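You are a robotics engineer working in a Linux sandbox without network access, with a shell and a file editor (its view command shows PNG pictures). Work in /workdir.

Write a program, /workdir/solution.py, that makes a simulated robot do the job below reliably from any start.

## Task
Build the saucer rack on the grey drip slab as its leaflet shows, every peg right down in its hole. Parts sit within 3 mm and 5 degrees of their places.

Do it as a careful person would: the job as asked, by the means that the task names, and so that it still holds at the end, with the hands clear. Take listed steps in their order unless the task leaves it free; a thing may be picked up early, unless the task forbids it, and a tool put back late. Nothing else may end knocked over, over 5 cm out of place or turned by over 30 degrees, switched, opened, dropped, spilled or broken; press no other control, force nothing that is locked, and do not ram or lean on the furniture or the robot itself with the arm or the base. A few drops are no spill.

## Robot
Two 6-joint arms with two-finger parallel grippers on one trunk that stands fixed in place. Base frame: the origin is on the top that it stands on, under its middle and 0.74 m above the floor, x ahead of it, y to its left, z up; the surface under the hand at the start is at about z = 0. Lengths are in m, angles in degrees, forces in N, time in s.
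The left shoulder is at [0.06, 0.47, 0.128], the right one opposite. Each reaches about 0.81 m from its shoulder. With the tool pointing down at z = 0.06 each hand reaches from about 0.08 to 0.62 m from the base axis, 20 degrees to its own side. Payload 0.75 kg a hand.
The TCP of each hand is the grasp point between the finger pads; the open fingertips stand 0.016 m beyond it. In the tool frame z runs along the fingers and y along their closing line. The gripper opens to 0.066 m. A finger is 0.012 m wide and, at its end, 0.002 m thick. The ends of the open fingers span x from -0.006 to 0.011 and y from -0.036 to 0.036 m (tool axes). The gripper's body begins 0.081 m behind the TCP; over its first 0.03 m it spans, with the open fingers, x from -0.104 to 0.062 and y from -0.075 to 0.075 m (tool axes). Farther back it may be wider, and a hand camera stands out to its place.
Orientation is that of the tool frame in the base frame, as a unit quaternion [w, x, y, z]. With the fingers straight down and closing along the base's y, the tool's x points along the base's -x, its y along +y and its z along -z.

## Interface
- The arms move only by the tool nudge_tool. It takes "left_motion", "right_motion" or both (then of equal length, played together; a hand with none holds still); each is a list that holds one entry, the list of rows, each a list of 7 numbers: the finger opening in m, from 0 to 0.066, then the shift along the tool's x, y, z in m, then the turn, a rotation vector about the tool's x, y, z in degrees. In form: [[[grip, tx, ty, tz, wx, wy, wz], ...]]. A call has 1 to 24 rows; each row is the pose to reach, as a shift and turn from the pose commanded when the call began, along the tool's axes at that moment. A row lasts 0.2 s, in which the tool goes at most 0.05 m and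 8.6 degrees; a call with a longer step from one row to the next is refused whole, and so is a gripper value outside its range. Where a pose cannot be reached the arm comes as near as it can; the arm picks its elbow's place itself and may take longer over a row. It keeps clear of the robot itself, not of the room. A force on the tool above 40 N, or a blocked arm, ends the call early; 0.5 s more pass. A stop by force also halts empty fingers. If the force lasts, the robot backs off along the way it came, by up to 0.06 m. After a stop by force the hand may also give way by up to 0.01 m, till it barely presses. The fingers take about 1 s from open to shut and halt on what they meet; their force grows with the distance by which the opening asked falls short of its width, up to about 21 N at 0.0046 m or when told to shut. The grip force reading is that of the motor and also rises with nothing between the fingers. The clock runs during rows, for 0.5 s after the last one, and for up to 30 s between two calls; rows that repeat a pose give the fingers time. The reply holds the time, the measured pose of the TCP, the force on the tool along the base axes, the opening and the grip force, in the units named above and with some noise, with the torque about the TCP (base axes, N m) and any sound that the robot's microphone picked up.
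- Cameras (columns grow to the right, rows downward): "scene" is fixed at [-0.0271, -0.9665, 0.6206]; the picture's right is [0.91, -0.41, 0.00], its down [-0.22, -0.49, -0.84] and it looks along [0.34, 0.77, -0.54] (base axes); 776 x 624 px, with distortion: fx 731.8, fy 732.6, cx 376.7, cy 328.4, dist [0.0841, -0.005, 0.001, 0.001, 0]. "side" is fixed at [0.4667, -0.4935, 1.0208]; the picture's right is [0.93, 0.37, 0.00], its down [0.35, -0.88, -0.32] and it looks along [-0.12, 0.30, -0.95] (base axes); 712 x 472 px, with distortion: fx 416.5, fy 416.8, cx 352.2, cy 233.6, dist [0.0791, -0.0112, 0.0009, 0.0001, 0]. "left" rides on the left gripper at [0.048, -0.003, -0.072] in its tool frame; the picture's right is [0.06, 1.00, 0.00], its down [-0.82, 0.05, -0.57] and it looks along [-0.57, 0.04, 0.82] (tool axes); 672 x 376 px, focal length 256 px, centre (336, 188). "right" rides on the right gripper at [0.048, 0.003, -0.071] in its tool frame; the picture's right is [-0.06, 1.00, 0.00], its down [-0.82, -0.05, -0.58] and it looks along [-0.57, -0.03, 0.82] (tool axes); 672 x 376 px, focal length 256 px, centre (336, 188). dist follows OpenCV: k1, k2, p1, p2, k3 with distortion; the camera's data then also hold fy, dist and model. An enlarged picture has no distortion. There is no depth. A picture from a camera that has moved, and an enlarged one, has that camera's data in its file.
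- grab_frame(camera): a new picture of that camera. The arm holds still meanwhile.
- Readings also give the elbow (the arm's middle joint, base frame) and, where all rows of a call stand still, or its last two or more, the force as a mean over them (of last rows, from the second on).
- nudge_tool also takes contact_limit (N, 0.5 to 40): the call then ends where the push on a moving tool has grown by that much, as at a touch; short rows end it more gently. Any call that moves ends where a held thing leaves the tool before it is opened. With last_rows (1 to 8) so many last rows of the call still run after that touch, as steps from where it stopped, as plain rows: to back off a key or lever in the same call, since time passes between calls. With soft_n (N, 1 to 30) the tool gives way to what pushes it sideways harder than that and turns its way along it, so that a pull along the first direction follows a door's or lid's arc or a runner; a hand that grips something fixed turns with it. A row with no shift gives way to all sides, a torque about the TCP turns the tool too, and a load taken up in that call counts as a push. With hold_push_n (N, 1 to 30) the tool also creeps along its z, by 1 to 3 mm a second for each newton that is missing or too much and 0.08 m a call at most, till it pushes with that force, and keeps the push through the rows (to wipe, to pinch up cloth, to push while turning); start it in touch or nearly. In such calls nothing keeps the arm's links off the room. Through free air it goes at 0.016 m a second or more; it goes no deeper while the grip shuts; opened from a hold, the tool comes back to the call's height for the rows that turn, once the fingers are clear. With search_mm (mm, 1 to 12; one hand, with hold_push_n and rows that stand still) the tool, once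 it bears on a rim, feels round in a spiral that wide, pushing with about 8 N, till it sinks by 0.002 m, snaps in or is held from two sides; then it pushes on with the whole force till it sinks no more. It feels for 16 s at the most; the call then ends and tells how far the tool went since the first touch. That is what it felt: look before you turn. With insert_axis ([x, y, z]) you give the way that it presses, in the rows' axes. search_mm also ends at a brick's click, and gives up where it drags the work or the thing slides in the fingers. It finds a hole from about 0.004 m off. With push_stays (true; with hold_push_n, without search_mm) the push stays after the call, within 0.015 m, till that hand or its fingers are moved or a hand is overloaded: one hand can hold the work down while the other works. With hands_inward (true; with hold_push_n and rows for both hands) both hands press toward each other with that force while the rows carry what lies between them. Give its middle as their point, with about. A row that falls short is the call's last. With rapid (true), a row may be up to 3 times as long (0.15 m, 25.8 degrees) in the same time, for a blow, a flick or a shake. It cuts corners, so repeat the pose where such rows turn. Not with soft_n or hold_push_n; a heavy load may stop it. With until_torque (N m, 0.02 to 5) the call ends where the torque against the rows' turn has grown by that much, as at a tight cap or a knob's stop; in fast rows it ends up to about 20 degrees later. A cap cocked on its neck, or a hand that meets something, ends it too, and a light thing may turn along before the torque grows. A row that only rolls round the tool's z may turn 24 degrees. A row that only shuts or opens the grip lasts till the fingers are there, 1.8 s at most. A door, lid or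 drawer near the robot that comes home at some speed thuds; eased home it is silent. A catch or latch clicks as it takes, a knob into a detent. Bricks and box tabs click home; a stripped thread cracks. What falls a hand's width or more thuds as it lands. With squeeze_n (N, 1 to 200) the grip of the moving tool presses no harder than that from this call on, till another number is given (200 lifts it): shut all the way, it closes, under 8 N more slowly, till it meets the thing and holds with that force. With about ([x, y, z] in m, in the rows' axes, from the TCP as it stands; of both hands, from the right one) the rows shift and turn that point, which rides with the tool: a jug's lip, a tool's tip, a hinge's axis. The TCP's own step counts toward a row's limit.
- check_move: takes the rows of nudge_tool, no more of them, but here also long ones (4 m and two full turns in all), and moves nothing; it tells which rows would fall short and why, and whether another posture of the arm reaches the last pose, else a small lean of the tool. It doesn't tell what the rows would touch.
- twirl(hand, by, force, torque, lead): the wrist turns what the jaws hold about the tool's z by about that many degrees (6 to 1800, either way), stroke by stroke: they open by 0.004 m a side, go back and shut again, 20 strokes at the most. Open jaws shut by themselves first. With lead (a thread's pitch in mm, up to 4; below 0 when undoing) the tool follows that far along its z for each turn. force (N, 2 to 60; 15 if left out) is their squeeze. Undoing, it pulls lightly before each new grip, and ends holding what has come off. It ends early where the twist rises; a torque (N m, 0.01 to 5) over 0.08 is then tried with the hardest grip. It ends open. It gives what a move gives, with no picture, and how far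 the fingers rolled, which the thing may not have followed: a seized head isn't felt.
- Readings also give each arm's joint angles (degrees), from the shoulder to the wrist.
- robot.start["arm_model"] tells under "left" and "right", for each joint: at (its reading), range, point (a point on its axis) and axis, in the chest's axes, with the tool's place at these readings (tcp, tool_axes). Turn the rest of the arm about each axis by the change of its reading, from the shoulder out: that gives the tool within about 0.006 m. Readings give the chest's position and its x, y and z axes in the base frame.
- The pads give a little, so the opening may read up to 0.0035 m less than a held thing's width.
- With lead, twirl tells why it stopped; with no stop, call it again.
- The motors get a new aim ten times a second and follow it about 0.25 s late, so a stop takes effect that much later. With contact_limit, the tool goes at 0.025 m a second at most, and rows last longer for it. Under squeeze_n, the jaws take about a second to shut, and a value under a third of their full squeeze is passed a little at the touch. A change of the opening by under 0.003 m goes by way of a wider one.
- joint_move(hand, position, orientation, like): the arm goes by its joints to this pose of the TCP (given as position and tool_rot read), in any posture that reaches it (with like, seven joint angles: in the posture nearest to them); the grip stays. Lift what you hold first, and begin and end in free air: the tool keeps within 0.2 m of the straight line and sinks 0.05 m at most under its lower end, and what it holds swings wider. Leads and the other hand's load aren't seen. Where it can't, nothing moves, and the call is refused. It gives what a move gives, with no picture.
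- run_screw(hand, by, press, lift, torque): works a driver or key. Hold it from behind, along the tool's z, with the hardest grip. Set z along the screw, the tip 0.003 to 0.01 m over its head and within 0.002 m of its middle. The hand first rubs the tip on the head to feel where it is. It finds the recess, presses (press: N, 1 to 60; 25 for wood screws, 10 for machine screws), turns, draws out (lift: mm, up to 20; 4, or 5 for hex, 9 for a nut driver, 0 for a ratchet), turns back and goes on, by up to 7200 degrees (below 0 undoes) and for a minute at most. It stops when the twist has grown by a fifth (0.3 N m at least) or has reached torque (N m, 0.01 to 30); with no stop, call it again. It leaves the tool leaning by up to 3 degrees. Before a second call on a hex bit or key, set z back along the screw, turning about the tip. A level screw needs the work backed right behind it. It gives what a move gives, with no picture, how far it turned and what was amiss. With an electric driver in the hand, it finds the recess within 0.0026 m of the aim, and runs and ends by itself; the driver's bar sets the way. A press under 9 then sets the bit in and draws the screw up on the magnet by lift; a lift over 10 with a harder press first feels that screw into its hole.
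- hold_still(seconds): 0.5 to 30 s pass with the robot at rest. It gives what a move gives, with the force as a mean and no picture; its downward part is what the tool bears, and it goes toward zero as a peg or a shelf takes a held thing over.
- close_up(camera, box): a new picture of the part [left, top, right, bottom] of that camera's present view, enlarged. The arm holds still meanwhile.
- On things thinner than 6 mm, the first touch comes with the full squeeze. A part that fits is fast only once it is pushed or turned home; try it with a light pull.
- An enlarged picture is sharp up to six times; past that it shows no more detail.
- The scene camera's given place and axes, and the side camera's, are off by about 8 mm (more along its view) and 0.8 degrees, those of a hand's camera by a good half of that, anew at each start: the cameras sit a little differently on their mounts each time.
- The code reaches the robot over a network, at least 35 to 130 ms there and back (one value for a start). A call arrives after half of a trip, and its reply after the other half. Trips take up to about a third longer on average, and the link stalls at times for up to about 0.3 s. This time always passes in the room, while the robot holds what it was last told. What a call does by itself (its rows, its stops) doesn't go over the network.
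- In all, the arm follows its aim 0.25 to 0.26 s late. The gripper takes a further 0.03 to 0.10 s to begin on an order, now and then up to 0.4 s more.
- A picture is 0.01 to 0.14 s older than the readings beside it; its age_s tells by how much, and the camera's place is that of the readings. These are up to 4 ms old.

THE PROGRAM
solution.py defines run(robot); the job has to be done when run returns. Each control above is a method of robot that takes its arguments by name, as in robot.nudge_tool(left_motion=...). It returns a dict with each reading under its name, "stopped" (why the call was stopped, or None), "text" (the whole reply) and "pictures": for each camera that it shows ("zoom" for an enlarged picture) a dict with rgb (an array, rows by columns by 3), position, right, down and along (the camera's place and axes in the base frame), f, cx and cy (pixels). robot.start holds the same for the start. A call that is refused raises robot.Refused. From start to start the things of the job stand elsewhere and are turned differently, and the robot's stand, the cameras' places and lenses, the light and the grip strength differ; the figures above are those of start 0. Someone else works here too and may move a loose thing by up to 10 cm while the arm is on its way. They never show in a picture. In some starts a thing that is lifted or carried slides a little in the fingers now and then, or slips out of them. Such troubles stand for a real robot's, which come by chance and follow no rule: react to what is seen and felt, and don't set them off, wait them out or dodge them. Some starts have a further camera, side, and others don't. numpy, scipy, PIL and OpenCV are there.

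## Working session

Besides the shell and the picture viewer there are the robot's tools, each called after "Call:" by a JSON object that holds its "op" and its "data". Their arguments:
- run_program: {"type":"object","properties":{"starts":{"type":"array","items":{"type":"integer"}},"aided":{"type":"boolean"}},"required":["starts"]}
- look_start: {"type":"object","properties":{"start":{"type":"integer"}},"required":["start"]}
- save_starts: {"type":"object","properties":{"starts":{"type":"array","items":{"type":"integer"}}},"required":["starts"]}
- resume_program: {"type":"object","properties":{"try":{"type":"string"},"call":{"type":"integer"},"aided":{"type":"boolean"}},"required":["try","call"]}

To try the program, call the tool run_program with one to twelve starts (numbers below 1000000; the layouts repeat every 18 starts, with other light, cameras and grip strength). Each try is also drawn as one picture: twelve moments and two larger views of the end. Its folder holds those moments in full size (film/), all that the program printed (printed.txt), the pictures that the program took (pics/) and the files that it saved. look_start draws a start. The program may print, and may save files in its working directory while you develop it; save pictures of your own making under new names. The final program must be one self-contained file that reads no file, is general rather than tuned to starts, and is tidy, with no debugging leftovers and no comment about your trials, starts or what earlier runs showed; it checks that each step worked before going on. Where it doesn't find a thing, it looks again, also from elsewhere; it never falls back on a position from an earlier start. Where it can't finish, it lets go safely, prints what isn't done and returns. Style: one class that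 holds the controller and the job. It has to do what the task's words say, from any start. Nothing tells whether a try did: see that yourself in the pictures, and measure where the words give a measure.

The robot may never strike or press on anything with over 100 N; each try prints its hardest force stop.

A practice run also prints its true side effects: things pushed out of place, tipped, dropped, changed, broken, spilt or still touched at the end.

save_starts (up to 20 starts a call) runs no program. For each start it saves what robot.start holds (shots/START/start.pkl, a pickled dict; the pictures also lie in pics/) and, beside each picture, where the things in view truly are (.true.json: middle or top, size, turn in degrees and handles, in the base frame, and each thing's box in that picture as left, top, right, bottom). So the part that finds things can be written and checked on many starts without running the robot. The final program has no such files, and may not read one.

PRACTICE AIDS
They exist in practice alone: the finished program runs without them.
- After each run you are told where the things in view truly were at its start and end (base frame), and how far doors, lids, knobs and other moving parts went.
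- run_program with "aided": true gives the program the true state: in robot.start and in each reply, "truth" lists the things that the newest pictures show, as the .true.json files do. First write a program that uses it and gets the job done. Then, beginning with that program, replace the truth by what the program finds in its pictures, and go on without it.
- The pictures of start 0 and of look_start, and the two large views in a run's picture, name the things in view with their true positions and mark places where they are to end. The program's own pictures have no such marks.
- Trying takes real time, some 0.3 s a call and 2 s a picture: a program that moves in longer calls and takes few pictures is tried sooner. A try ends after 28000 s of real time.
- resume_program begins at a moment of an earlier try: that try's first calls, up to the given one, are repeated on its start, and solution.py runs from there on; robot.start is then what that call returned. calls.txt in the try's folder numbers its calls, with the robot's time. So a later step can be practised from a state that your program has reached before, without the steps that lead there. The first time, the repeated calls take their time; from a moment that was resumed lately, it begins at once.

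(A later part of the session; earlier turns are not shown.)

```bash
cd /workdir; sed -n 1600,1991p solution.py
```

```text
    def table_spots(self, arm, part, stance):
        """Some poses of a part in a stance on bare table, those between the hands first."""
        half, spots = np.abs(apply(stance, block(*bounds(part.kind))))[:, :2].max(0), []
        for yaw in np.arange(0, 180 if stance[2, 2] > 0.9 else 360, 45) * DEG:
            offsets = kernel_offsets(np.linalg.norm(half)) @ turn(yaw * UP)[:2, :2]
            near = (np.abs(offsets) - half).max(-1) < 0.012
            bare = cv2.filter2D(self.bare, -1, near / near.sum(), borderType=cv2.BORDER_CONSTANT) > 0.9
            spots += [flat(x, y, 0, yaw) @ stance for x, y, _ in CELLS[::15, ::15][bare[::15, ::15]]
                      if 0.1 < x < 0.5 and y > -0.48]
        middle, room = (arm.shoulder + self.right.shoulder) / 2 + (0.25, 0.05, 0), self.room(part)
        spots.sort(key=lambda spot: np.linalg.norm((spot[:3, 3] - middle)[:2]))
        body = joined([(np.eye(4), part_solids(part.kind))])
        free = (spot for spot in spots if clearance(body, shifted(spot, 8 * MM * UP), room) > 10 * MM)
        return islice(free, 0, 60, 3)

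    def resting_places(self, arm, part):
        """Seats where an arm could put a part down for a while: in the holder, else on bare table.

        A round part that is not upright may also be laid on its side.
        """
        radius, _, length = bounds(part.kind)[1]
        stances = [np.eye(4)]
        if SHAPES[part.kind].rods and self.where(part)[2, 2] < 0.7:
            stances.append(from_step([-length / 2, 0, radius, 0, 90 * DEG, 0]))
        seats = [seat for seat in self.holder_seats(part.kind) if not self.taken(seat)]
        seats += [new_seat(part.kind, None, spot, 0) for stance in stances
                  for spot in self.table_spots(arm, part, stance)]
        return [seat for seat in seats if all(np.linalg.norm((self.place_of(seat) - tool)[:2, 3]) > 0.03
                                              for tool in self.avoided)]

    def relay(self, part, seat, limit):
        """A move to a resting place from where the right hand can fit a part for less than limit."""
        start, moves = self.where(part), []
        for arm in (self.right, self.left):
            if self.plan(arm, part, start, None).cost >= limit:
                continue
            for rest in self.resting_places(arm, part):
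                first = self.plan(arm, part, start, rest)
                if first.cost < limit:
                    second = self.plan(self.right, part, self.place_of(rest), seat)
                    if second.cost < limit:
                        moves.append((first.cost + second.cost, first))
                if len(moves) > 3:
                    break
            if moves:
                return min(moves, key=itemgetter(0))[1]
        return None

    def in_the_way(self, part):
        """The pegs and bars that must leave the rack before a part can be lifted; None if that is no help."""
        def reachable(without):
            return self.plan(self.right, part, self.where(part), None, without).cost < np.inf

        out = [other for kind in ("tall peg", "bar", "short peg") for other in others(self.known(kind), part)
               if other.parent is self.slab]
        if not reachable(out):
            return None
        for other in out:
            carried = other.kind == "bar" and out[0].kind == "tall peg"
            if not carried and reachable(others(out, other)):
                out = others(out, other)
        return sorted(out, key=lambda other: other.kind != "bar")

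    # ------------------------------------------------------------ picking and placing

    def settle(self, arm, goal, tolerance, points=((0, 0, 0),)):
        """Goes to a pose and corrects until some points on the tool are sideways within a tolerance."""
        for speed in [0.3] + [0.1] * 6:
            self.go_straight(arm, goal, speed)
            miss = apply(self.where(arm), points) - apply(goal, points)
            if np.linalg.norm(miss[:, :2], axis=1).max() < tolerance and np.abs(miss[:, 2]).max() < 1.5 * MM:
                break

    def confirm(self, view, *parts):
        """Forgets the first of these parts that is not where it should be in a view."""
        for part in parts:
            if part and part.kind in COUNTS and self.agreement([view], part) < 0.35:
                self.forget(part)
                raise RuntimeError(f"the {part.kind} is not where it should be")

    def pick(self, move):
        """Grips a part and lifts it clear."""
        arm, part, twin, hold = move.arm, move.part, move.twin, move.hold

        def above(height):
            place = self.where(part) @ twin
            return drawn_back(above_floor(place @ hold, place, part.kind), height)

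        self.tried.append(hold)
        arm.width = np.ptp(bounds(part.kind), 0) @ np.abs(hold[:3, 1])
        top = apply(self.where(part), block(*bounds(part.kind)))[:, 2].max()
        hover = max(top - apply(above(0), PAD)[2] + 0.03, 0.045)
        for other in self.parts:
            self.loosen(other, DRIFT * (other.kind in COUNTS))
        self.loosen(part, ASTRAY * self.astray(part))
        if arm.grip != opening(part.kind):
            self.set_grip(arm, opening(part.kind))
        self.travel(arm, above(hover))
        self.confirm(self.look(arm), part.parent, part)
        self.go_straight(arm, above(hover - 0.015), 0.3)
        self.confirm(self.look(arm), part.parent, part)
        self.settle(arm, above(0), 1.2 * MM)
        self.set_grip(arm, 0.0)
        if not self.holds_it(arm):
            self.forget(part)
            raise RuntimeError(f"the fingers have missed the {part.kind}")
        offset = to_step(pose(-PAD) @ inverse(self.where(arm)) @ self.where(part) @ twin @ hold @ pose(PAD))
        local = pose(PAD) @ from_step(offset * (1, 0, 1, 0, 1, 0)) @ pose(-PAD) @ inverse(hold)
        self.attach(part, arm, local, GRIPPED, pose(PAD))
        arm.held = part
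        self.go_straight(arm, shifted(self.where(arm), 0.035 * UP), 0.25)
        self.check_load(arm)

    def mates(self, seat, twin):
        """Where the feet of a part belong, as the parts that are to carry it stand now."""
        feet = apply(self.place_of(seat) @ twin, feet_of(seat.kind))
        for part in self.parts:
            for socket in apply(self.where(part), np.reshape(SOCKETS.get(part.kind, []), (-1, 3))):
                feet[np.linalg.norm(feet - socket, axis=1) < 4 * MM, :2] = socket[:2]
        return feet

    def misses(self, part, seat, twin):
        """How far each foot of a part is from where it belongs."""
        return apply(self.where(part), feet_of(part.kind)) - self.mates(seat, twin)

    def poised(self, seat, twin, heights, share=0.5):
        """The pose of a part whose feet are at these heights above their mates.

        The point that lies a share of the way from its first foot to its last is centred.
        """
        rotation = (self.place_of(seat) @ twin)[:3, :3]
        targets = self.mates(seat, twin) + np.reshape(heights, (-1, 1)) * UP
        way = targets[-1] - targets[0]
        rotation = turn(np.cross(rotation[:, 0], way) / max(np.linalg.norm(way), MM)) @ rotation
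        origins = targets - feet_of(seat.kind) @ rotation.T
        return pose((1 - share) * origins[0] + share * origins[-1], rotation)

    def insert(self, arm, seat, twin, offset):
        """One attempt to bring the held part down onto its seat. Returns whether it got there."""
        part = arm.held

        def tool(heights, share=0.5):
            place = self.poised(seat, twin, seat.depth + np.multiply(heights, MM), share)
            return shifted(place, offset) @ inverse(part.local)

        def heights_left():
            self.check_load(arm)
            return self.misses(part, seat, twin)[:, 2]

        *aside, height = HANDLING[part.kind].stop
        aside = tool(0)[:3, :2] @ aside * (MM, MM, 0)
        self.travel(arm, shifted(tool(height), aside * (seat.parent is self.slab)))
        self.confirm(self.check_load(arm), seat.parent)
        self.go_straight(arm, tool(16), 0.3)
        self.confirm(self.check_load(arm), seat.parent)
        for share, before, after in BAR_ENTRY if part.kind == "bar" else LEVEL_ENTRY:
            self.settle(arm, tool(before, share), 0.6 * MM, apply(part.local, feet_of(part.kind)))
            if seat.depth:
                self.go_straight(arm, tool(after, share), 0.1, free=False)
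        if seat.depth and heights_left().mean() > seat.depth - 2.5 * MM:
            return False
        self.go_straight(arm, tool(-seat.depth / MM - 3), 0.2, free=False)
        return heights_left().max() < max(3 * MM, seat.depth / 3)

    def place(self, arm, seat):
        """Sets the held part down on a seat, presses it home, centres it in its play and lets go.

        An arm that presses down gives way outwards, so it aims a little inwards.
        """
        part, goal, stray = arm.held, self.place_of(seat), 0
        inward = (arm.shoulder - goal[:3, 3]) * (1, 1, 0)
        inward *= 0.35 * MM / np.linalg.norm(inward)
        for x, y in OFFSETS:
            place = self.best_turn(arm, part.kind, [goal @ twin for twin in twins(part.kind)],
                                   inverse(part.local), self.room(part), seat.facing)[1]
            if place is None:
                raise RuntimeError(f"there is no room to set the {part.kind} down")
            twin, offset = inverse(goal) @ place, np.array([x, y, 0]) * MM + inward - stray / 2
            if self.insert(arm, seat, twin, offset):
                break
            stray = np.clip(self.misses(part, seat, twin).mean(0) - offset, -1.5 * MM, 1.5 * MM) * (1, 1, 0)
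            print(f"The {part.kind} has not gone in; trying again.")
            self.go_straight(arm, shifted(self.where(arm), (seat.depth + 0.02) * UP), 0.25)
            self.check_load(arm)
        else:
            raise RuntimeError(f"the {part.kind} does not go into its place")
        self.go_straight(arm, self.place_of(seat) @ twin @ inverse(part.local), 0.1, free=False)
        self.release(arm)
        local = inverse(self.where(seat.parent)) @ self.poised(seat, twin, 0)
        self.attach(part, seat.parent, local, SEATED if seat.depth else ASTRAY)
        self.go_straight(arm, drawn_back(self.where(arm), 0.045), 0.4)
        self.confirm(self.look(arm), part.parent, part)

    def rests_in_reach(self, arm, tilt):
        """The resting places that the grip on the held part allows, each with the part's tilted pose."""
        part, room = arm.held, self.room(arm.held)
        for seat in self.resting_places(arm, part):
            places = [self.place_of(seat) @ twin @ tilt for twin in twins(part.kind)]
            place = self.best_turn(arm, part.kind, places, inverse(part.local), room)[1]
            if place is not None:
                yield seat, place

    def lay_down(self, arm):
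        """Lowers the held part onto bare table just as it hangs, and leaves it to be found again.

        A rail or a bar that is held across its thickness is rolled so far that it settles flat.
        """
        part, now = arm.held, self.where(arm.held)
        tilt = pose(rotation=turn(-heading(now) * UP) @ now[:3, :3])
        tilt = shifted(tilt, -lowest_point(tilt, part.kind) * UP)
        if abs(part.local[1, 2]) > 0.7:
            tilt = rolled(np.eye(4), part.kind, -35 * DEG)
        place = next((place for seat, place in self.rests_in_reach(arm, tilt) if seat.parent is None), None)
        if place is None:
            raise RuntimeError(f"there is nowhere to put the {part.kind} down")
        tool = place @ inverse(part.local)
        self.travel(arm, shifted(tool, 0.03 * UP))
        self.go_straight(arm, tool, 0.2, free=False)
        self.release(arm, 6 * MM)
        self.forget(part)
        self.go_straight(arm, drawn_back(self.where(arm), 0.045), 0.2)

    def put_aside(self, arm):
        """Puts the held part down properly in a resting place, or failing that just as it hangs."""
        self.park(self.left if arm is self.right else self.right)
        for seat, _ in islice(self.rests_in_reach(arm, np.eye(4)), 0, 5, 4):
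            with suppress(RuntimeError):
                return self.place(arm, seat)
            self.recover(arm)
            if not arm.held:
                return None
        return self.lay_down(arm)

    def release(self, arm, play=PLAY):
        self.set_grip(arm, min(arm.width + play, OPEN))
        arm.held = None

    def recover(self, arm):
        """After a setback: notes a part that has left the fingers, frees the hand and lifts it."""
        self.take_reading(arm, self.call("hold_still", seconds=1.0))
        if arm.held and not self.holds_it(arm):
            self.forget(arm.held)
            arm.held = None
        else:
            self.avoided.append(self.where(arm))
        if not (arm.held or arm.grip):
            self.set_grip(arm, min(arm.gap + 0.012, OPEN))
        way_up = self.column(arm, self.where(arm), min(self.where(arm)[2, 3] + 0.05, 0.2))
        if len(way_up) > 1:
            self.follow(arm, [way_up[1:]], 0.3)

    def park(self, arm):
        """Takes a hand back to its own side, unless it is there."""
        rest = pose((0.3, 0.85 * arm.shoulder[1], 0.27), pointing_down(0))
        if arm.joints[2] < LEAST_BEND + 10 * DEG and self.where(arm)[2, 3] > 0.19:
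            self.unfold(arm, rest)
        elif abs(self.where(arm)[1, 3]) < 0.35 or self.where(arm)[2, 3] < 0.2:
            self.travel(arm, rest)

    # ------------------------------------------------------------ the job

    def sits_in(self, part, seat):
        """Whether a part is right down in a seat."""
        for twin in twins(seat.kind, with_flips=True) if part.kind == seat.kind else []:
            offset = inverse(self.place_of(seat)) @ self.where(part) @ twin
            miss = apply(offset, feet_of(part.kind)) - feet_of(part.kind)
            if np.abs(miss[:, :2]).max() < 3 * MM and miss[:, 2].max() < 2 * MM and lean_of(offset) < 5 * DEG:
                return part.parent is None or part.parent is seat.parent
        return False

    def taken(self, seat):
        """Whether any part has its foot in a seat."""
        return any(np.linalg.norm((self.where(part) - self.place_of(seat))[:3, 3]) < 8 * MM
                   for part in self.parts if part.kind in HANDLING)

    def empty_seats(self):
        return [seat for seat in self.seats if not any(self.sits_in(part, seat) for part in self.parts)]

    def spares(self, kind):
        """The parts of a kind that sit in no seat of the rack and carry nothing."""
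        feet = np.concatenate([np.zeros((0, 3))] + [apply(self.where(part), feet_of(part.kind))
                                                    for part in self.parts if part.kind in HANDLING])
        return [part for part in self.known(kind) if not any(self.sits_in(part, seat) for seat in self.seats)
                and all(np.linalg.norm(feet - apply(self.where(part), socket), axis=1).min() > 10 * MM
                        for socket in SOCKETS.get(kind, []))]

    def best_move(self, parts, seat):
        """The move of the handiest part to a seat, or first to a place from where that is easier."""
        moves = [self.plan(self.right, part, self.where(part), seat) for part in parts]
        move = min(moves, default=Record(cost=np.inf),
                   key=lambda move: move.cost + 2 * apart(self.where(move.part), self.place_of(seat))[0])
        if move.cost > AWKWARD:
            move = next(filter(None, (self.relay(part, seat, move.cost - 1) for part in parts)), move)
        return move if move.cost < np.inf else None

    def astray(self, part):
        """Whether a spare part lies askew, or on the slab."""
        place = self.where(part)
        return lean_of(place) > 20 * DEG or self.over_slab(apply(place, centre_of(part.kind)))

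    def lift_out(self, parts):
        """Takes parts from where they are to resting places, one after the other."""
        self.park(self.left)
        for part in parts:
            move = self.plan(self.right, part, self.where(part), None)
            if move.cost == np.inf:
                raise RuntimeError(f"the {part.kind} cannot be lifted out")
            self.pick(move)
            self.put_aside(self.right)

    def carry_out(self, move):
        self.park(self.left if move.arm is self.right else self.right)
        if move.arm is self.left:
            self.ready_left()
        self.pick(move)
        self.place(move.arm, move.seat)
        self.setbacks, self.tried = 0, []

    def fill(self, seat):
        """Moves a part towards a seat. One that has gone astray comes first, while there is room round it."""
        parts = self.spares(seat.kind)
        strays = [part for part in parts if self.astray(part)]
        for group in (strays, others(parts, *strays)):
            move = self.best_move(group, seat)
            if move is not None:
                return self.carry_out(move)
            for part in group:
                obstacles = self.in_the_way(part)
                if obstacles is not None:
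                    self.setbacks += 1
                    return self.lift_out(obstacles + [part])
        raise RuntimeError(f"no {seat.kind} is within reach")

    def inspect(self):
        """Measures the heights in the finished rack anew. Those of the bars show the tall pegs' too."""
        self.park(self.left)
        self.set_grip(self.right, OPEN)
        x, y, _ = self.where(self.slab)[:3, 3]
        views = self.view_from(self.right, [(x + dx, y + dy, *rest) for dx, dy, *rest in INSPECTION])
        for part in self.parts:
            if part.kind in HANDLING and part.kind != "tall peg":
                self.loosen(part, spread((0, 0, 1), (0.3, 0.3, 0)))
        self.review(views)

    def advance(self):
        """Takes the next step. Returns whether the rack is finished."""
        empty, laden = self.empty_seats(), [arm for arm in (self.left, self.right) if arm.held]
        lacking = self.missing() not in ([], self.unfound) or (empty and not self.spares(empty[0].kind))
        if lacking or self.slab is None or (self.setbacks % 3 == 2 and not laden):
            self.search()
        if laden:
            self.put_aside(laden[0])
            return False
        empty = self.empty_seats()
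        if empty:
            self.fill(empty[0])
            return False
        self.inspect()
        return not self.empty_seats()

    def let_go(self, arm):
        """Ends with a hand empty and clear of the rack."""
        with suppress(RuntimeError):
            if arm.held:
                self.put_aside(arm)
        with suppress(RuntimeError):
            if arm.held:
                self.forget(arm.held)
                self.release(arm)
            self.park(arm)

    def run(self):
        for _ in range(MOST_STEPS):
            try:
                if self.setbacks >= MOST_SETBACKS or self.advance():
                    break
            except RuntimeError as setback:
                print(f"Setback: {setback}.")
                self.setbacks += 1
                for arm in (self.left, self.right):
                    with suppress(RuntimeError):
                        self.recover(arm)
        for arm in (self.left, self.right):
            self.let_go(arm)
        left_out = [seat.kind for seat in self.empty_seats()] if self.seats else ["every part"]
        print("Not in place: " + ", ".join(left_out) + "." if left_out else "The rack is built.")


def run(robot):
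    RackBuilder(robot).run()
```

Call:
{"op": "run_program", "data": {"starts": [163,164,167,169,173,176,177,179,166,170,172,174], "aided": false}}

```text
start 163: the program ran to its end; ended at 745 s after 506 calls; force stops 0; side effects: none; picture: runs/017_start163/film.png
truly, at the start (base frame, m): peg rail middle [0.427, -0.14, 0.009], turned 95.0 degrees; peg rail middle [0.479, -0.072, 0.009], turned -90.0 degrees; tall peg middle [0.37, 0.081, 0.062], turned 83.0 degrees; tall peg middle [0.408, 0.032, 0.062], turned 83.0 degrees; short peg middle [0.239, 0.098, 0.041], turned 83.0 degrees; short peg middle [0.321, 0.043, 0.041], turned 83.0 degrees; short peg middle [0.233, 0.054, 0.041], turned 83.0 degrees; short peg middle [0.326, 0.087, 0.041], turned 83.0 degrees; short peg middle [0.364, 0.038, 0.041], turned 83.0 degrees; short peg middle [0.414, 0.076, 0.041], turned 83.0 degrees; tall peg middle [0.283, 0.092, 0.062], turned 83.0 degrees; tall peg middle [0.277, 0.049, 0.062], turned 83.0 degrees; handle bar middle [0.481, -0.51, 0.006], turned 166.0 degrees; handle bar middle [0.251, -0.437, 0.006], turned 154.0 degrees; teaspoon holder middle [0.106, -0.273, 0.04], turned -4.0 degrees; peg holder middle [0.324, 0.065, 0.011], turned -97.0 degrees
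truly, at the end (base frame, m): peg rail middle [0.24, -0.163, 0.021], turned 90.0 degrees; peg rail middle [0.321, -0.164, 0.021], turned -90.0 degrees; tall peg middle [0.24, -0.243, 0.068], turned 15.0 degrees; tall peg middle [0.321, -0.244, 0.068], turned 30.0 degrees; short peg middle [0.241, -0.124, 0.047], turned 45.0 degrees; short peg middle [0.321, -0.204, 0.047], turned -45.0 degrees; short peg middle [0.322, -0.124, 0.047], turned 60.0 degrees; short peg middle [0.241, -0.164, 0.047], turned 15.0 degrees; short peg middle [0.321, -0.164, 0.047], turned 45.0 degrees; short peg middle [0.241, -0.204, 0.047], turned 0.0 degrees; tall peg middle [0.24, -0.084, 0.068], turned 15.0 degrees; tall peg middle [0.322, -0.084, 0.068], turned -75.0 degrees; handle bar middle [0.28, -0.244, 0.118], turned 180.0 degrees; handle bar middle [0.281, -0.084, 0.118], turned -180.0 degrees; teaspoon holder middle [0.282, -0.319, 0.052], turned -33.0 degrees; gas ring middle [0.346, 0.46, 0.042], turned -90.0 degrees
The short peg has not gone in; trying again.
The rack is built.

start 164: the program ran to its end; ended at 718 s after 484 calls; force stops 0; side effects: none; picture: runs/017_start164/film.png
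truly, at the start (base frame, m): peg rail middle [0.399, -0.237, 0.009], turned 84.0 degrees; peg rail middle [0.467, -0.268, 0.009], turned 87.0 degrees; tall peg middle [0.335, 0.042, 0.062], turned 93.0 degrees; tall peg middle [0.381, 0.0, 0.062], turned 93.0 degrees; short peg middle [0.203, 0.035, 0.041], turned 93.0 degrees; short peg middle [0.293, -0.004, 0.041], turned 93.0 degrees; short peg middle [0.206, -0.008, 0.041], turned 93.0 degrees; short peg middle [0.291, 0.04, 0.041], turned 93.0 degrees; short peg middle [0.337, -0.002, 0.041], turned 93.0 degrees; short peg middle [0.379, 0.044, 0.041], turned 93.0 degrees; tall peg middle [0.247, 0.038, 0.062], turned 93.0 degrees; tall peg middle [0.25, -0.006, 0.062], turned 93.0 degrees; handle bar middle [0.397, -0.45, 0.006], turned -104.0 degrees; handle bar middle [0.296, -0.555, 0.006], turned -156.0 degrees; teaspoon holder middle [0.238, -0.466, 0.04], turned -143.0 degrees; peg holder middle [0.292, 0.018, 0.011], turned -87.0 degrees
truly, at the end (base frame, m): peg rail middle [0.241, -0.213, 0.021], turned 90.0 degrees; peg rail middle [0.321, -0.214, 0.021], turned 90.0 degrees; tall peg middle [0.241, -0.133, 0.068], turned 30.0 degrees; tall peg middle [0.24, -0.293, 0.068], turned 48.0 degrees; short peg middle [0.242, -0.174, 0.047], turned 60.0 degrees; short peg middle [0.32, -0.174, 0.047], turned 61.0 degrees; short peg middle [0.321, -0.214, 0.047], turned 61.0 degrees; short peg middle [0.321, -0.254, 0.047], turned 60.0 degrees; short peg middle [0.241, -0.214, 0.047], turned 45.0 degrees; short peg middle [0.241, -0.254, 0.047], turned 0.0 degrees; tall peg middle [0.32, -0.294, 0.068], turned 55.0 degrees; tall peg middle [0.321, -0.134, 0.068], turned 30.0 degrees; handle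 bar middle [0.28, -0.134, 0.118], turned 180.0 degrees; handle bar middle [0.281, -0.294, 0.118], turned 179.0 degrees; teaspoon holder middle [0.281, -0.368, 0.052], turned -98.0 degrees; gas ring middle [0.346, 0.41, 0.042], turned -90.0 degrees
The tall peg has not gone in; trying again.
The rack is built.

start 167: the program ran to its end; ended at 713 s after 495 calls; force stops 0; side effects: none; picture: runs/017_start167/film.png
truly, at the start (base frame, m): peg rail middle [0.119, -0.269, 0.009], turned 57.0 degrees; peg rail middle [0.442, -0.119, 0.009], turned -111.0 degrees; tall peg middle [0.308, 0.047, 0.062], turned 91.0 degrees; tall peg middle [0.353, 0.004, 0.062], turned 91.0 degrees; short peg middle [0.176, 0.046, 0.041], turned 91.0 degrees; short peg middle [0.265, 0.003, 0.041], turned 91.0 degrees; short peg middle [0.177, 0.002, 0.041], turned 91.0 degrees; short peg middle [0.264, 0.047, 0.041], turned 91.0 degrees; short peg middle [0.309, 0.003, 0.041], turned 91.0 degrees; short peg middle [0.352, 0.048, 0.041], turned 91.0 degrees; tall peg middle [0.22, 0.046, 0.062], turned 91.0 degrees; tall peg middle [0.221, 0.002, 0.062], turned 91.0 degrees; handle bar middle [0.38, -0.39, 0.006], turned -87.0 degrees; handle bar middle [0.471, -0.551, 0.006], turned -5.0 degrees; teaspoon holder middle [0.278, -0.53, 0.04], turned 77.0 degrees; peg holder middle [0.264, 0.025, 0.011], turned -89.0 degrees
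truly, at the end (base frame, m): peg rail middle [0.242, -0.214, 0.021], turned 90.0 degrees; peg rail middle [0.321, -0.215, 0.021], turned -90.0 degrees; tall peg middle [0.242, -0.294, 0.068], turned 31.0 degrees; tall peg middle [0.321, -0.294, 0.068], turned 30.0 degrees; short peg middle [0.241, -0.174, 0.047], turned 60.0 degrees; short peg middle [0.321, -0.174, 0.047], turned 60.0 degrees; short peg middle [0.321, -0.254, 0.047], turned 60.0 degrees; short peg middle [0.322, -0.214, 0.047], turned 60.0 degrees; short peg middle [0.241, -0.214, 0.047], turned 45.0 degrees; short peg middle [0.241, -0.255, 0.047], turned 1.0 degrees; tall peg middle [0.241, -0.134, 0.068], turned 16.0 degrees; tall peg middle [0.322, -0.135, 0.068], turned 14.0 degrees; handle bar middle [0.282, -0.134, 0.118], turned 180.0 degrees; handle bar middle [0.281, -0.294, 0.118], turned 0.0 degrees; teaspoon holder middle [0.281, -0.369, 0.052], turned 138.0 degrees; gas ring middle [0.346, 0.41, 0.042], turned -90.0 degrees
The short peg has not gone in; trying again.
The rack is built.

start 169: the program ran to its end; ended at 740 s after 491 calls; force stops 0; side effects: none; picture: runs/017_start169/film.png
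truly, at the start (base frame, m): peg rail middle [0.114, -0.207, 0.009], turned -97.0 degrees; peg rail middle [0.442, -0.064, 0.009], turned 116.0 degrees; tall peg middle [0.286, 0.08, 0.062], turned 97.0 degrees; tall peg middle [0.335, 0.042, 0.062], turned 97.0 degrees; short peg middle [0.155, 0.064, 0.041], turned 97.0 degrees; short peg middle [0.248, 0.031, 0.041], turned 97.0 degrees; short peg middle [0.16, 0.02, 0.041], turned 97.0 degrees; short peg middle [0.242, 0.075, 0.041], turned 97.0 degrees; short peg middle [0.291, 0.037, 0.041], turned 97.0 degrees; short peg middle [0.329, 0.086, 0.041], turned 97.0 degrees; tall peg middle [0.198, 0.069, 0.062], turned 97.0 degrees; tall peg middle [0.204, 0.026, 0.062], turned 97.0 degrees; handle bar middle [0.405, -0.439, 0.006], turned 163.0 degrees; handle bar middle [0.586, -0.374, 0.006], turned -97.0 degrees; teaspoon holder middle [0.211, -0.447, 0.04], turned -38.0 degrees; gas ring middle [0.346, 0.46, 0.042], turned -90.0 degrees
truly, at the end (base frame, m): peg rail middle [0.241, -0.164, 0.021], turned -90.0 degrees; peg rail middle [0.321, -0.164, 0.021], turned 90.0 degrees; tall peg middle [0.241, -0.244, 0.068], turned 29.0 degrees; tall peg middle [0.241, -0.085, 0.068], turned 45.0 degrees; short peg middle [0.321, -0.204, 0.047], turned 60.0 degrees; short peg middle [0.321, -0.124, 0.047], turned 60.0 degrees; short peg middle [0.321, -0.164, 0.047], turned 60.0 degrees; short peg middle [0.242, -0.164, 0.047], turned 90.0 degrees; short peg middle [0.242, -0.124, 0.047], turned 45.0 degrees; short peg middle [0.242, -0.204, 0.047], turned 0.0 degrees; tall peg middle [0.322, -0.243, 0.068], turned 30.0 degrees; tall peg middle [0.322, -0.083, 0.068], turned 30.0 degrees; handle bar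 middle [0.281, -0.084, 0.118], turned -180.0 degrees; handle bar middle [0.282, -0.244, 0.118], turned 1.0 degrees; teaspoon holder middle [0.281, -0.318, 0.052], turned 7.0 degrees; gas ring middle [0.346, 0.46, 0.042], turned -90.0 degrees
The rail has not gone in; trying again.
The rack is built.

start 173: the program ran to its end; ended at 729 s after 472 calls; force stops 0; side effects: none; picture: runs/017_start173/film.png
truly, at the start (base frame, m): peg rail middle [0.4, -0.142, 0.009], turned 85.0 degrees; peg rail middle [0.455, -0.2, 0.009], turned 90.0 degrees; tall peg middle [0.355, 0.092, 0.062], turned 75.0 degrees; tall peg middle [0.387, 0.038, 0.062], turned 75.0 degrees; short peg middle [0.227, 0.125, 0.041], turned 75.0 degrees; short peg middle [0.302, 0.06, 0.041], turned 75.0 degrees; short peg middle [0.216, 0.083, 0.041], turned 75.0 degrees; short peg middle [0.313, 0.103, 0.041], turned 75.0 degrees; short peg middle [0.344, 0.049, 0.041], turned 75.0 degrees; short peg middle [0.398, 0.081, 0.041], turned 75.0 degrees; tall peg middle [0.27, 0.114, 0.062], turned 75.0 degrees; tall peg middle [0.259, 0.071, 0.062], turned 75.0 degrees; handle bar middle [0.423, -0.44, 0.006], turned -37.0 degrees; handle bar middle [0.492, -0.254, 0.006], turned 89.0 degrees; teaspoon holder middle [0.297, -0.447, 0.04], turned 43.0 degrees; peg holder middle [0.307, 0.082, 0.011], turned -105.0 degrees
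truly, at the end (base frame, m): peg rail middle [0.241, -0.163, 0.021], turned 90.0 degrees; peg rail middle [0.321, -0.163, 0.021], turned 90.0 degrees; tall peg middle [0.241, -0.243, 0.068], turned 15.0 degrees; tall peg middle [0.32, -0.244, 0.068], turned 15.0 degrees; short peg middle [0.241, -0.124, 0.047], turned 31.0 degrees; short peg middle [0.32, -0.164, 0.047], turned -45.0 degrees; short peg middle [0.321, -0.203, 0.047], turned 45.0 degrees; short peg middle [0.241, -0.164, 0.047], turned 15.0 degrees; short peg middle [0.321, -0.124, 0.047], turned 45.0 degrees; short peg middle [0.242, -0.204, 0.047], turned 12.0 degrees; tall peg middle [0.241, -0.083, 0.068], turned 0.0 degrees; tall peg middle [0.321, -0.083, 0.068], turned -16.0 degrees; handle bar middle [0.281, -0.244, 0.118], turned -1.0 degrees; handle bar middle [0.281, -0.084, 0.118], turned 0.0 degrees; teaspoon holder middle [0.28, -0.319, 0.052], turned 87.0 degrees; gas ring middle [0.346, 0.46, 0.042], turned -90.0 degrees
The rack is built.

start 176: the program ran to its end; ended at 751 s after 492 calls; force stops 0; side effects: none; picture: runs/017_start176/film.png
truly, at the start (base frame, m): peg rail middle [0.387, -0.239, 0.009], turned -97.0 degrees; peg rail middle [0.456, -0.181, 0.009], turned -86.0 degrees; tall peg middle [0.318, 0.057, 0.062], turned 63.0 degrees; tall peg middle [0.337, -0.002, 0.062], turned 63.0 degrees; short peg middle [0.201, 0.118, 0.041], turned 63.0 degrees; short peg middle [0.259, 0.038, 0.041], turned 63.0 degrees; short peg middle [0.181, 0.079, 0.041], turned 63.0 degrees; short peg middle [0.279, 0.078, 0.041], turned 63.0 degrees; short peg middle [0.298, 0.018, 0.041], turned 63.0 degrees; short peg middle [0.357, 0.037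, 0.041], turned 63.0 degrees; tall peg middle [0.24, 0.098, 0.062], turned 63.0 degrees; tall peg middle [0.22, 0.059, 0.062], turned 63.0 degrees; handle bar middle [0.386, -0.407, 0.006], turned -169.0 degrees; handle bar middle [0.522, -0.476, 0.006], turned 145.0 degrees; teaspoon holder middle [0.269, -0.488, 0.04], turned 39.0 degrees; peg holder middle [0.269, 0.058, 0.011], turned -117.0 degrees
truly, at the end (base frame, m): peg rail middle [0.242, -0.163, 0.021], turned -90.0 degrees; peg rail middle [0.321, -0.165, 0.021], turned -90.0 degrees; tall peg middle [0.242, -0.084, 0.068], turned 0.0 degrees; tall peg middle [0.321, -0.085, 0.068], turned 0.0 degrees; short peg middle [0.241, -0.204, 0.047], turned 18.0 degrees; short peg middle [0.321, -0.125, 0.047], turned -63.0 degrees; short peg middle [0.321, -0.165, 0.047], turned -45.0 degrees; short peg middle [0.242, -0.164, 0.047], turned 0.0 degrees; short peg middle [0.321, -0.205, 0.047], turned 1.0 degrees; short peg middle [0.242, -0.124, 0.047], turned 1.0 degrees; tall peg middle [0.242, -0.243, 0.068], turned -15.0 degrees; tall peg middle [0.322, -0.244, 0.068], turned -15.0 degrees; handle bar middle [0.281, -0.085, 0.118], turned 179.0 degrees; handle bar middle [0.281, -0.244, 0.118], turned 180.0 degrees; teaspoon holder middle [0.28, -0.318, 0.052], turned 85.0 degrees; gas ring middle [0.346, 0.46, 0.042], turned -90.0 degrees
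The short peg has not gone in; trying again.
The rack is built.

start 177: the program ran to its end; ended at 1127 s after 675 calls; force stops 0; side effects: none; picture: runs/017_start177/film.png
truly, at the start (base frame, m): peg rail middle [0.498, 0.125, 0.009], turned -179.0 degrees; peg rail middle [0.418, -0.146, 0.009], turned -84.0 degrees; tall peg middle [0.308, 0.062, 0.062], turned 86.0 degrees; tall peg middle [0.349, 0.016, 0.062], turned 86.0 degrees; short peg middle [0.176, 0.071, 0.041], turned 86.0 degrees; short peg middle [0.261, 0.022, 0.041], turned 86.0 degrees; short peg middle [0.173, 0.027, 0.041], turned 86.0 degrees; short peg middle [0.264, 0.065, 0.041], turned 86.0 degrees; short peg middle [0.305, 0.019, 0.041], turned 86.0 degrees; short peg middle [0.352, 0.059, 0.041], turned 86.0 degrees; tall peg middle [0.22, 0.068, 0.062], turned 86.0 degrees; tall peg middle [0.217, 0.025, 0.062], turned 86.0 degrees; handle bar middle [0.406, -0.385, 0.006], turned -142.0 degrees; handle bar middle [0.49, -0.475, 0.006], turned -167.0 degrees; teaspoon holder middle [0.243, -0.418, 0.04], turned -168.0 degrees; peg holder middle [0.263, 0.043, 0.011], turned -94.0 degrees
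truly, at the end (base frame, m): peg rail middle [0.32, -0.163, 0.021], turned 90.0 degrees; peg rail middle [0.241, -0.163, 0.021], turned -90.0 degrees; tall peg middle [0.241, -0.243, 0.068], turned 15.0 degrees; tall peg middle [0.321, -0.083, 0.068], turned 30.0 degrees; short peg middle [0.321, -0.204, 0.047], turned 60.0 degrees; short peg middle [0.321, -0.123, 0.047], turned 60.0 degrees; short peg middle [0.321, -0.164, 0.047], turned 60.0 degrees; short peg middle [0.242, -0.124, 0.047], turned 105.0 degrees; short peg middle [0.241, -0.164, 0.047], turned -1.0 degrees; short peg middle [0.241, -0.204, 0.047], turned 1.0 degrees; tall peg middle [0.242, -0.083, 0.068], turned 15.0 degrees; tall peg middle [0.321, -0.243, 0.068], turned 15.0 degrees; handle bar middle [0.281, -0.083, 0.118], turned 179.0 degrees; handle bar middle [0.281, -0.243, 0.118], turned 180.0 degrees; teaspoon holder middle [0.281, -0.318, 0.052], turned -138.0 degrees; gas ring middle [0.346, 0.46, 0.042], turned -90.0 degrees
Setback: the rail is not where it should be.
Setback: the rail is not where it should be.
The tall peg has not gone in; trying again.
The tall peg has not gone in; trying again.
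Setback: the cup is not where it should be.
The rack is built.

start 179: the program ran to its end; ended at 719 s after 510 calls; force stops 0; side effects: none; picture: runs/017_start179/film.png
truly, at the start (base frame, m): peg rail middle [0.393, -0.261, 0.009], turned -96.0 degrees; peg rail middle [0.467, -0.266, 0.009], turned -104.0 degrees; tall peg middle [0.25, -0.026, 0.062], turned 103.0 degrees; tall peg middle [0.303, -0.059, 0.062], turned 103.0 degrees; short peg middle [0.121, -0.056, 0.041], turned 103.0 degrees; short peg middle [0.217, -0.079, 0.041], turned 103.0 degrees; short peg middle [0.131, -0.099, 0.041], turned 103.0 degrees; short peg middle [0.207, -0.036, 0.041], turned 103.0 degrees; short peg middle [0.26, -0.069, 0.041], turned 103.0 degrees; short peg middle [0.293, -0.016, 0.041], turned 103.0 degrees; tall peg middle [0.164, -0.046, 0.062], turned 103.0 degrees; tall peg middle [0.174, -0.089, 0.062], turned 103.0 degrees; handle bar middle [0.432, -0.438, 0.006], turned -24.0 degrees; handle bar middle [0.262, -0.512, 0.006], turned 13.0 degrees; teaspoon holder middle [0.55, -0.583, 0.04], turned 171.0 degrees; gas ring middle [0.346, 0.36, 0.042], turned -90.0 degrees
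truly, at the end (base frame, m): peg rail middle [0.241, -0.264, 0.021], turned -90.0 degrees; peg rail middle [0.321, -0.264, 0.021], turned -90.0 degrees; tall peg middle [0.242, -0.184, 0.068], turned 32.0 degrees; tall peg middle [0.321, -0.184, 0.068], turned 45.0 degrees; short peg middle [0.241, -0.304, 0.047], turned 121.0 degrees; short peg middle [0.321, -0.224, 0.047], turned 60.0 degrees; short peg middle [0.32, -0.304, 0.047], turned 61.0 degrees; short peg middle [0.32, -0.264, 0.047], turned 44.0 degrees; short peg middle [0.241, -0.223, 0.047], turned 45.0 degrees; short peg middle [0.241, -0.264, 0.047], turned 0.0 degrees; tall peg middle [0.241, -0.344, 0.068], turned 44.0 degrees; tall peg middle [0.321, -0.343, 0.068], turned 33.0 degrees; handle bar middle [0.281, -0.184, 0.118], turned 0.0 degrees; handle bar middle [0.281, -0.344, 0.118], turned 0.0 degrees; teaspoon holder middle [0.282, -0.418, 0.052], turned -174.0 degrees; drip slab middle [0.281, -0.3, 0.013], turned -90.0 degrees
The short peg has not gone in; trying again.
The tall peg has not gone in; trying again.
The tall peg has not gone in; trying again.
The rack is built.

start 166: the program ran to its end; ended at 1971 s after 1049 calls; force stops 0; side effects: none; picture: runs/017_start166/film.png
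truly, at the start (base frame, m): peg rail middle [0.18, -0.322, 0.009], turned 96.0 degrees; peg rail middle [0.425, -0.157, 0.009], turned 58.0 degrees; tall peg middle [0.375, 0.093, 0.062], turned 89.0 degrees; tall peg middle [0.417, 0.048, 0.062], turned 89.0 degrees; short peg middle [0.243, 0.096, 0.041], turned 89.0 degrees; short peg middle [0.33, 0.05, 0.041], turned 89.0 degrees; short peg middle [0.242, 0.052, 0.041], turned 89.0 degrees; short peg middle [0.331, 0.094, 0.041], turned 89.0 degrees; short peg middle [0.374, 0.049, 0.041], turned 89.0 degrees; short peg middle [0.419, 0.092, 0.041], turned 89.0 degrees; tall peg middle [0.287, 0.095, 0.062], turned 89.0 degrees; tall peg middle [0.286, 0.051, 0.062], turned 89.0 degrees; handle bar middle [0.31, -0.433, 0.006], turned -108.0 degrees; handle bar middle [0.414, -0.345, 0.006], turned -132.0 degrees; teaspoon holder middle [0.154, -0.114, 0.04], turned 130.0 degrees; peg holder middle [0.33, 0.072, 0.011], turned -91.0 degrees
truly, at the end (base frame, m): peg rail middle [0.32, -0.163, 0.021], turned 90.0 degrees; peg rail middle [0.241, -0.163, 0.021], turned 90.0 degrees; tall peg middle [0.241, -0.243, 0.068], turned 30.0 degrees; tall peg middle [0.241, -0.083, 0.068], turned 30.0 degrees; short peg middle [0.32, -0.164, 0.047], turned 45.0 degrees; short peg middle [0.32, -0.204, 0.047], turned 75.0 degrees; short peg middle [0.321, -0.124, 0.047], turned 60.0 degrees; short peg middle [0.242, -0.164, 0.047], turned -15.0 degrees; short peg middle [0.242, -0.124, 0.047], turned 31.0 degrees; short peg middle [0.241, -0.204, 0.047], turned 30.0 degrees; tall peg middle [0.32, -0.243, 0.068], turned 15.0 degrees; tall peg middle [0.32, -0.083, 0.068], turned 15.0 degrees; handle bar middle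 [0.281, -0.243, 0.118], turned -180.0 degrees; handle bar middle [0.281, -0.083, 0.118], turned 180.0 degrees; teaspoon holder middle [0.282, -0.318, 0.052], turned 102.0 degrees; gas ring middle [0.346, 0.46, 0.042], turned -90.0 degrees
The rail has not gone in; trying again.
The short peg has not gone in; trying again.
The short peg has not gone in; trying again.
Setback: the holder is not where it should be.
Setback: no tall peg is within reach.
Setback: no tall peg is within reach.
Setback: no tall peg is within reach.
Setback: no tall peg is within reach.
Setback: no tall peg is within reach.
Setback: no tall peg is within reach.
Setback: no tall peg is within reach.
Setback: no tall peg is within reach.
Setback: no tall peg is within reach.
Not in place: tall peg.

start 170: the program ran to its end; ended at 728 s after 486 calls; force stops 0; side effects: none; picture: runs/017_start170/film.png
truly, at the start (base frame, m): peg rail middle [0.397, -0.188, 0.009], turned 91.0 degrees; peg rail middle [0.462, -0.305, 0.009], turned -95.0 degrees; tall peg middle [0.36, 0.059, 0.062], turned 74.0 degrees; tall peg middle [0.39, 0.004, 0.062], turned 74.0 degrees; short peg middle [0.234, 0.097, 0.041], turned 74.0 degrees; short peg middle [0.305, 0.029, 0.041], turned 74.0 degrees; short peg middle [0.221, 0.054, 0.041], turned 74.0 degrees; short peg middle [0.318, 0.072, 0.041], turned 74.0 degrees; short peg middle [0.348, 0.017, 0.041], turned 74.0 degrees; short peg middle [0.402, 0.047, 0.041], turned 74.0 degrees; tall peg middle [0.276, 0.084, 0.062], turned 74.0 degrees; tall peg middle [0.263, 0.042, 0.062], turned 74.0 degrees; handle bar middle [0.234, -0.457, 0.006], turned -176.0 degrees; handle bar middle [0.325, -0.397, 0.006], turned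 170.0 degrees; teaspoon holder middle [0.458, -0.483, 0.04], turned 154.0 degrees; peg holder middle [0.312, 0.05, 0.011], turned -106.0 degrees
truly, at the end (base frame, m): peg rail middle [0.241, -0.164, 0.021], turned 90.0 degrees; peg rail middle [0.322, -0.164, 0.021], turned -90.0 degrees; tall peg middle [0.24, -0.243, 0.068], turned 15.0 degrees; tall peg middle [0.321, -0.244, 0.068], turned 15.0 degrees; short peg middle [0.242, -0.124, 0.047], turned 45.0 degrees; short peg middle [0.321, -0.124, 0.047], turned 60.0 degrees; short peg middle [0.321, -0.164, 0.047], turned 60.0 degrees; short peg middle [0.241, -0.164, 0.047], turned 1.0 degrees; short peg middle [0.322, -0.203, 0.047], turned 1.0 degrees; short peg middle [0.241, -0.204, 0.047], turned 1.0 degrees; tall peg middle [0.241, -0.084, 0.068], turned 1.0 degrees; tall peg middle [0.322, -0.083, 0.068], turned 0.0 degrees; handle bar middle [0.281, -0.243, 0.118], turned -180.0 degrees; handle bar middle [0.281, -0.084, 0.118], turned -180.0 degrees; teaspoon holder middle [0.28, -0.318, 0.052], turned -178.0 degrees; gas ring middle [0.346, 0.46, 0.042], turned -90.0 degrees
Setback: the right arm was stopped: stopped in row 8 (right hand): the held thing left the tool; the commanded pose is now the measured one.
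The rack is built.

start 172: the program ran to its end; ended at 757 s after 519 calls; force stops 0; side effects: none; picture: runs/017_start172/film.png
truly, at the start (base frame, m): peg rail middle [0.157, -0.124, 0.009], turned -96.0 degrees; peg rail middle [0.44, -0.226, 0.009], turned 96.0 degrees; tall peg middle [0.369, 0.097, 0.062], turned 111.0 degrees; tall peg middle [0.426, 0.072, 0.062], turned 111.0 degrees; short peg middle [0.246, 0.05, 0.041], turned 111.0 degrees; short peg middle [0.344, 0.04, 0.041], turned 111.0 degrees; short peg middle [0.261, 0.009, 0.041], turned 111.0 degrees; short peg middle [0.328, 0.081, 0.041], turned 111.0 degrees; short peg middle [0.385, 0.056, 0.041], turned 111.0 degrees; short peg middle [0.41, 0.113, 0.041], turned 111.0 degrees; tall peg middle [0.287, 0.066, 0.062], turned 111.0 degrees; tall peg middle [0.303, 0.025, 0.062], turned 111.0 degrees; handle bar middle [0.432, -0.391, 0.006], turned -175.0 degrees; handle bar middle [0.414, -0.484, 0.006], turned -158.0 degrees; teaspoon holder middle [0.241, -0.457, 0.04], turned 87.0 degrees; peg holder middle [0.336, 0.061, 0.011], turned -69.0 degrees
truly, at the end (base frame, m): peg rail middle [0.241, -0.164, 0.021], turned -90.0 degrees; peg rail middle [0.322, -0.164, 0.021], turned 90.0 degrees; tall peg middle [0.241, -0.084, 0.068], turned 45.0 degrees; tall peg middle [0.241, -0.244, 0.068], turned 60.0 degrees; short peg middle [0.321, -0.164, 0.047], turned 60.0 degrees; short peg middle [0.322, -0.204, 0.047], turned 89.0 degrees; short peg middle [0.321, -0.124, 0.047], turned 60.0 degrees; short peg middle [0.242, -0.164, 0.047], turned 15.0 degrees; short peg middle [0.241, -0.124, 0.047], turned 60.0 degrees; short peg middle [0.241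, -0.204, 0.047], turned 121.0 degrees; tall peg middle [0.321, -0.244, 0.068], turned 45.0 degrees; tall peg middle [0.322, -0.083, 0.068], turned 45.0 degrees; handle bar middle [0.282, -0.083, 0.118], turned -180.0 degrees; handle bar middle [0.281, -0.243, 0.118], turned 180.0 degrees; teaspoon holder middle [0.281, -0.319, 0.052], turned 134.0 degrees; gas ring middle [0.346, 0.46, 0.042], turned -90.0 degrees
The short peg has not gone in; trying again.
The rack is built.

start 174: the program ran to its end; ended at 897 s after 577 calls; force stops 0; side effects: none; picture: runs/017_start174/film.png
truly, at the start (base frame, m): peg rail middle [0.401, -0.242, 0.009], turned 87.0 degrees; peg rail middle [0.463, -0.2, 0.009], turned 90.0 degrees; tall peg middle [0.339, 0.093, 0.062], turned 107.0 degrees; tall peg middle [0.393, 0.063, 0.062], turned 107.0 degrees; short peg middle [0.212, 0.054, 0.041], turned 107.0 degrees; short peg middle [0.309, 0.038, 0.041], turned 107.0 degrees; short peg middle [0.225, 0.012, 0.041], turned 107.0 degrees; short peg middle [0.296, 0.08, 0.041], turned 107.0 degrees; short peg middle [0.351, 0.05, 0.041], turned 107.0 degrees; short peg middle [0.381, 0.105, 0.041], turned 107.0 degrees; tall peg middle [0.254, 0.067, 0.062], turned 107.0 degrees; tall peg middle [0.267, 0.025, 0.062], turned 107.0 degrees; handle bar middle [0.231, -0.424, 0.006], turned 130.0 degrees; handle bar middle [0.581, -0.435, 0.006], turned 37.0 degrees; teaspoon holder middle [0.36, -0.443, 0.04], turned -159.0 degrees; peg holder middle [0.303, 0.059, 0.011], turned -73.0 degrees
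truly, at the end (base frame, m): peg rail middle [0.242, -0.164, 0.021], turned 90.0 degrees; peg rail middle [0.321, -0.165, 0.021], turned 90.0 degrees; tall peg middle [0.242, -0.084, 0.068], turned 45.0 degrees; tall peg middle [0.241, -0.244, 0.068], turned 46.0 degrees; short peg middle [0.321, -0.204, 0.047], turned 61.0 degrees; short peg middle [0.322, -0.124, 0.047], turned 60.0 degrees; short peg middle [0.321, -0.164, 0.047], turned 61.0 degrees; short peg middle [0.241, -0.164, 0.047], turned 76.0 degrees; short peg middle [0.242, -0.124, 0.047], turned 45.0 degrees; short peg middle [0.241, -0.204, 0.047], turned 60.0 degrees; tall peg middle [0.321, -0.244, 0.068], turned 31.0 degrees; tall peg middle [0.322, -0.084, 0.068], turned 45.0 degrees; handle bar middle [0.282, -0.083, 0.118], turned 180.0 degrees; handle bar middle [0.281, -0.243, 0.118], turned 180.0 degrees; teaspoon holder middle [0.28, -0.318, 0.052], turned -90.0 degrees; gas ring middle [0.346, 0.46, 0.042], turned -90.0 degrees
The tall peg has not gone in; trying again.
Setback: the right arm was stopped: stopped in row 8 (right hand): the held thing left the tool; the commanded pose is now the measured one.
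The rack is built.
```

```bash
cd /workdir; cp solution.py dev/final017.py; cp core.py dev/core017.py; ls runs/017_start166 runs/017_start166/film; ls runs/017_start166/pics | wc -l; cat runs/017_start166/printed.txt; cat dev/mont.py
```

```text
runs/017_start166:
calls.txt
film
film.png
pics
printed.txt
solution.py

runs/017_start166/film:
00_0s.png
01_70s.png
02_122s.png
03_196s.png
04_306s.png
05_474s.png
06_651s.png
07_850s.png
08_1053s.png
09_1305s.png
10_1623s.png
11_1971s.png
874
The rail has not gone in; trying again.
The short peg has not gone in; trying again.
The short peg has not gone in; trying again.
Setback: the holder is not where it should be.
Setback: no tall peg is within reach.
Setback: no tall peg is within reach.
Setback: no tall peg is within reach.
Setback: no tall peg is within reach.
Setback: no tall peg is within reach.
Setback: no tall peg is within reach.
Setback: no tall peg is within reach.
Setback: no tall peg is within reach.
Setback: no tall peg is within reach.
Not in place: tall peg.
import sys,cv2,numpy as np
run=sys.argv[1]; ids=[int(a) for a in sys.argv[2:]]
ims=[]
for i in ids:
    im=cv2.imread(f'/workdir/runs/{run}/look{i:03d}.jpg'); cv2.putText(im,str(i),(10,30),0,1,(255,0,255),2); ims.append(im)
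if len(ims)%2: ims.append(ims[0]*0)
m=np.vstack([np.hstack(ims[k:k+2]) for k in range(0,len(ims),2)])
cv2.imwrite('/tmp/m.png',m)
```

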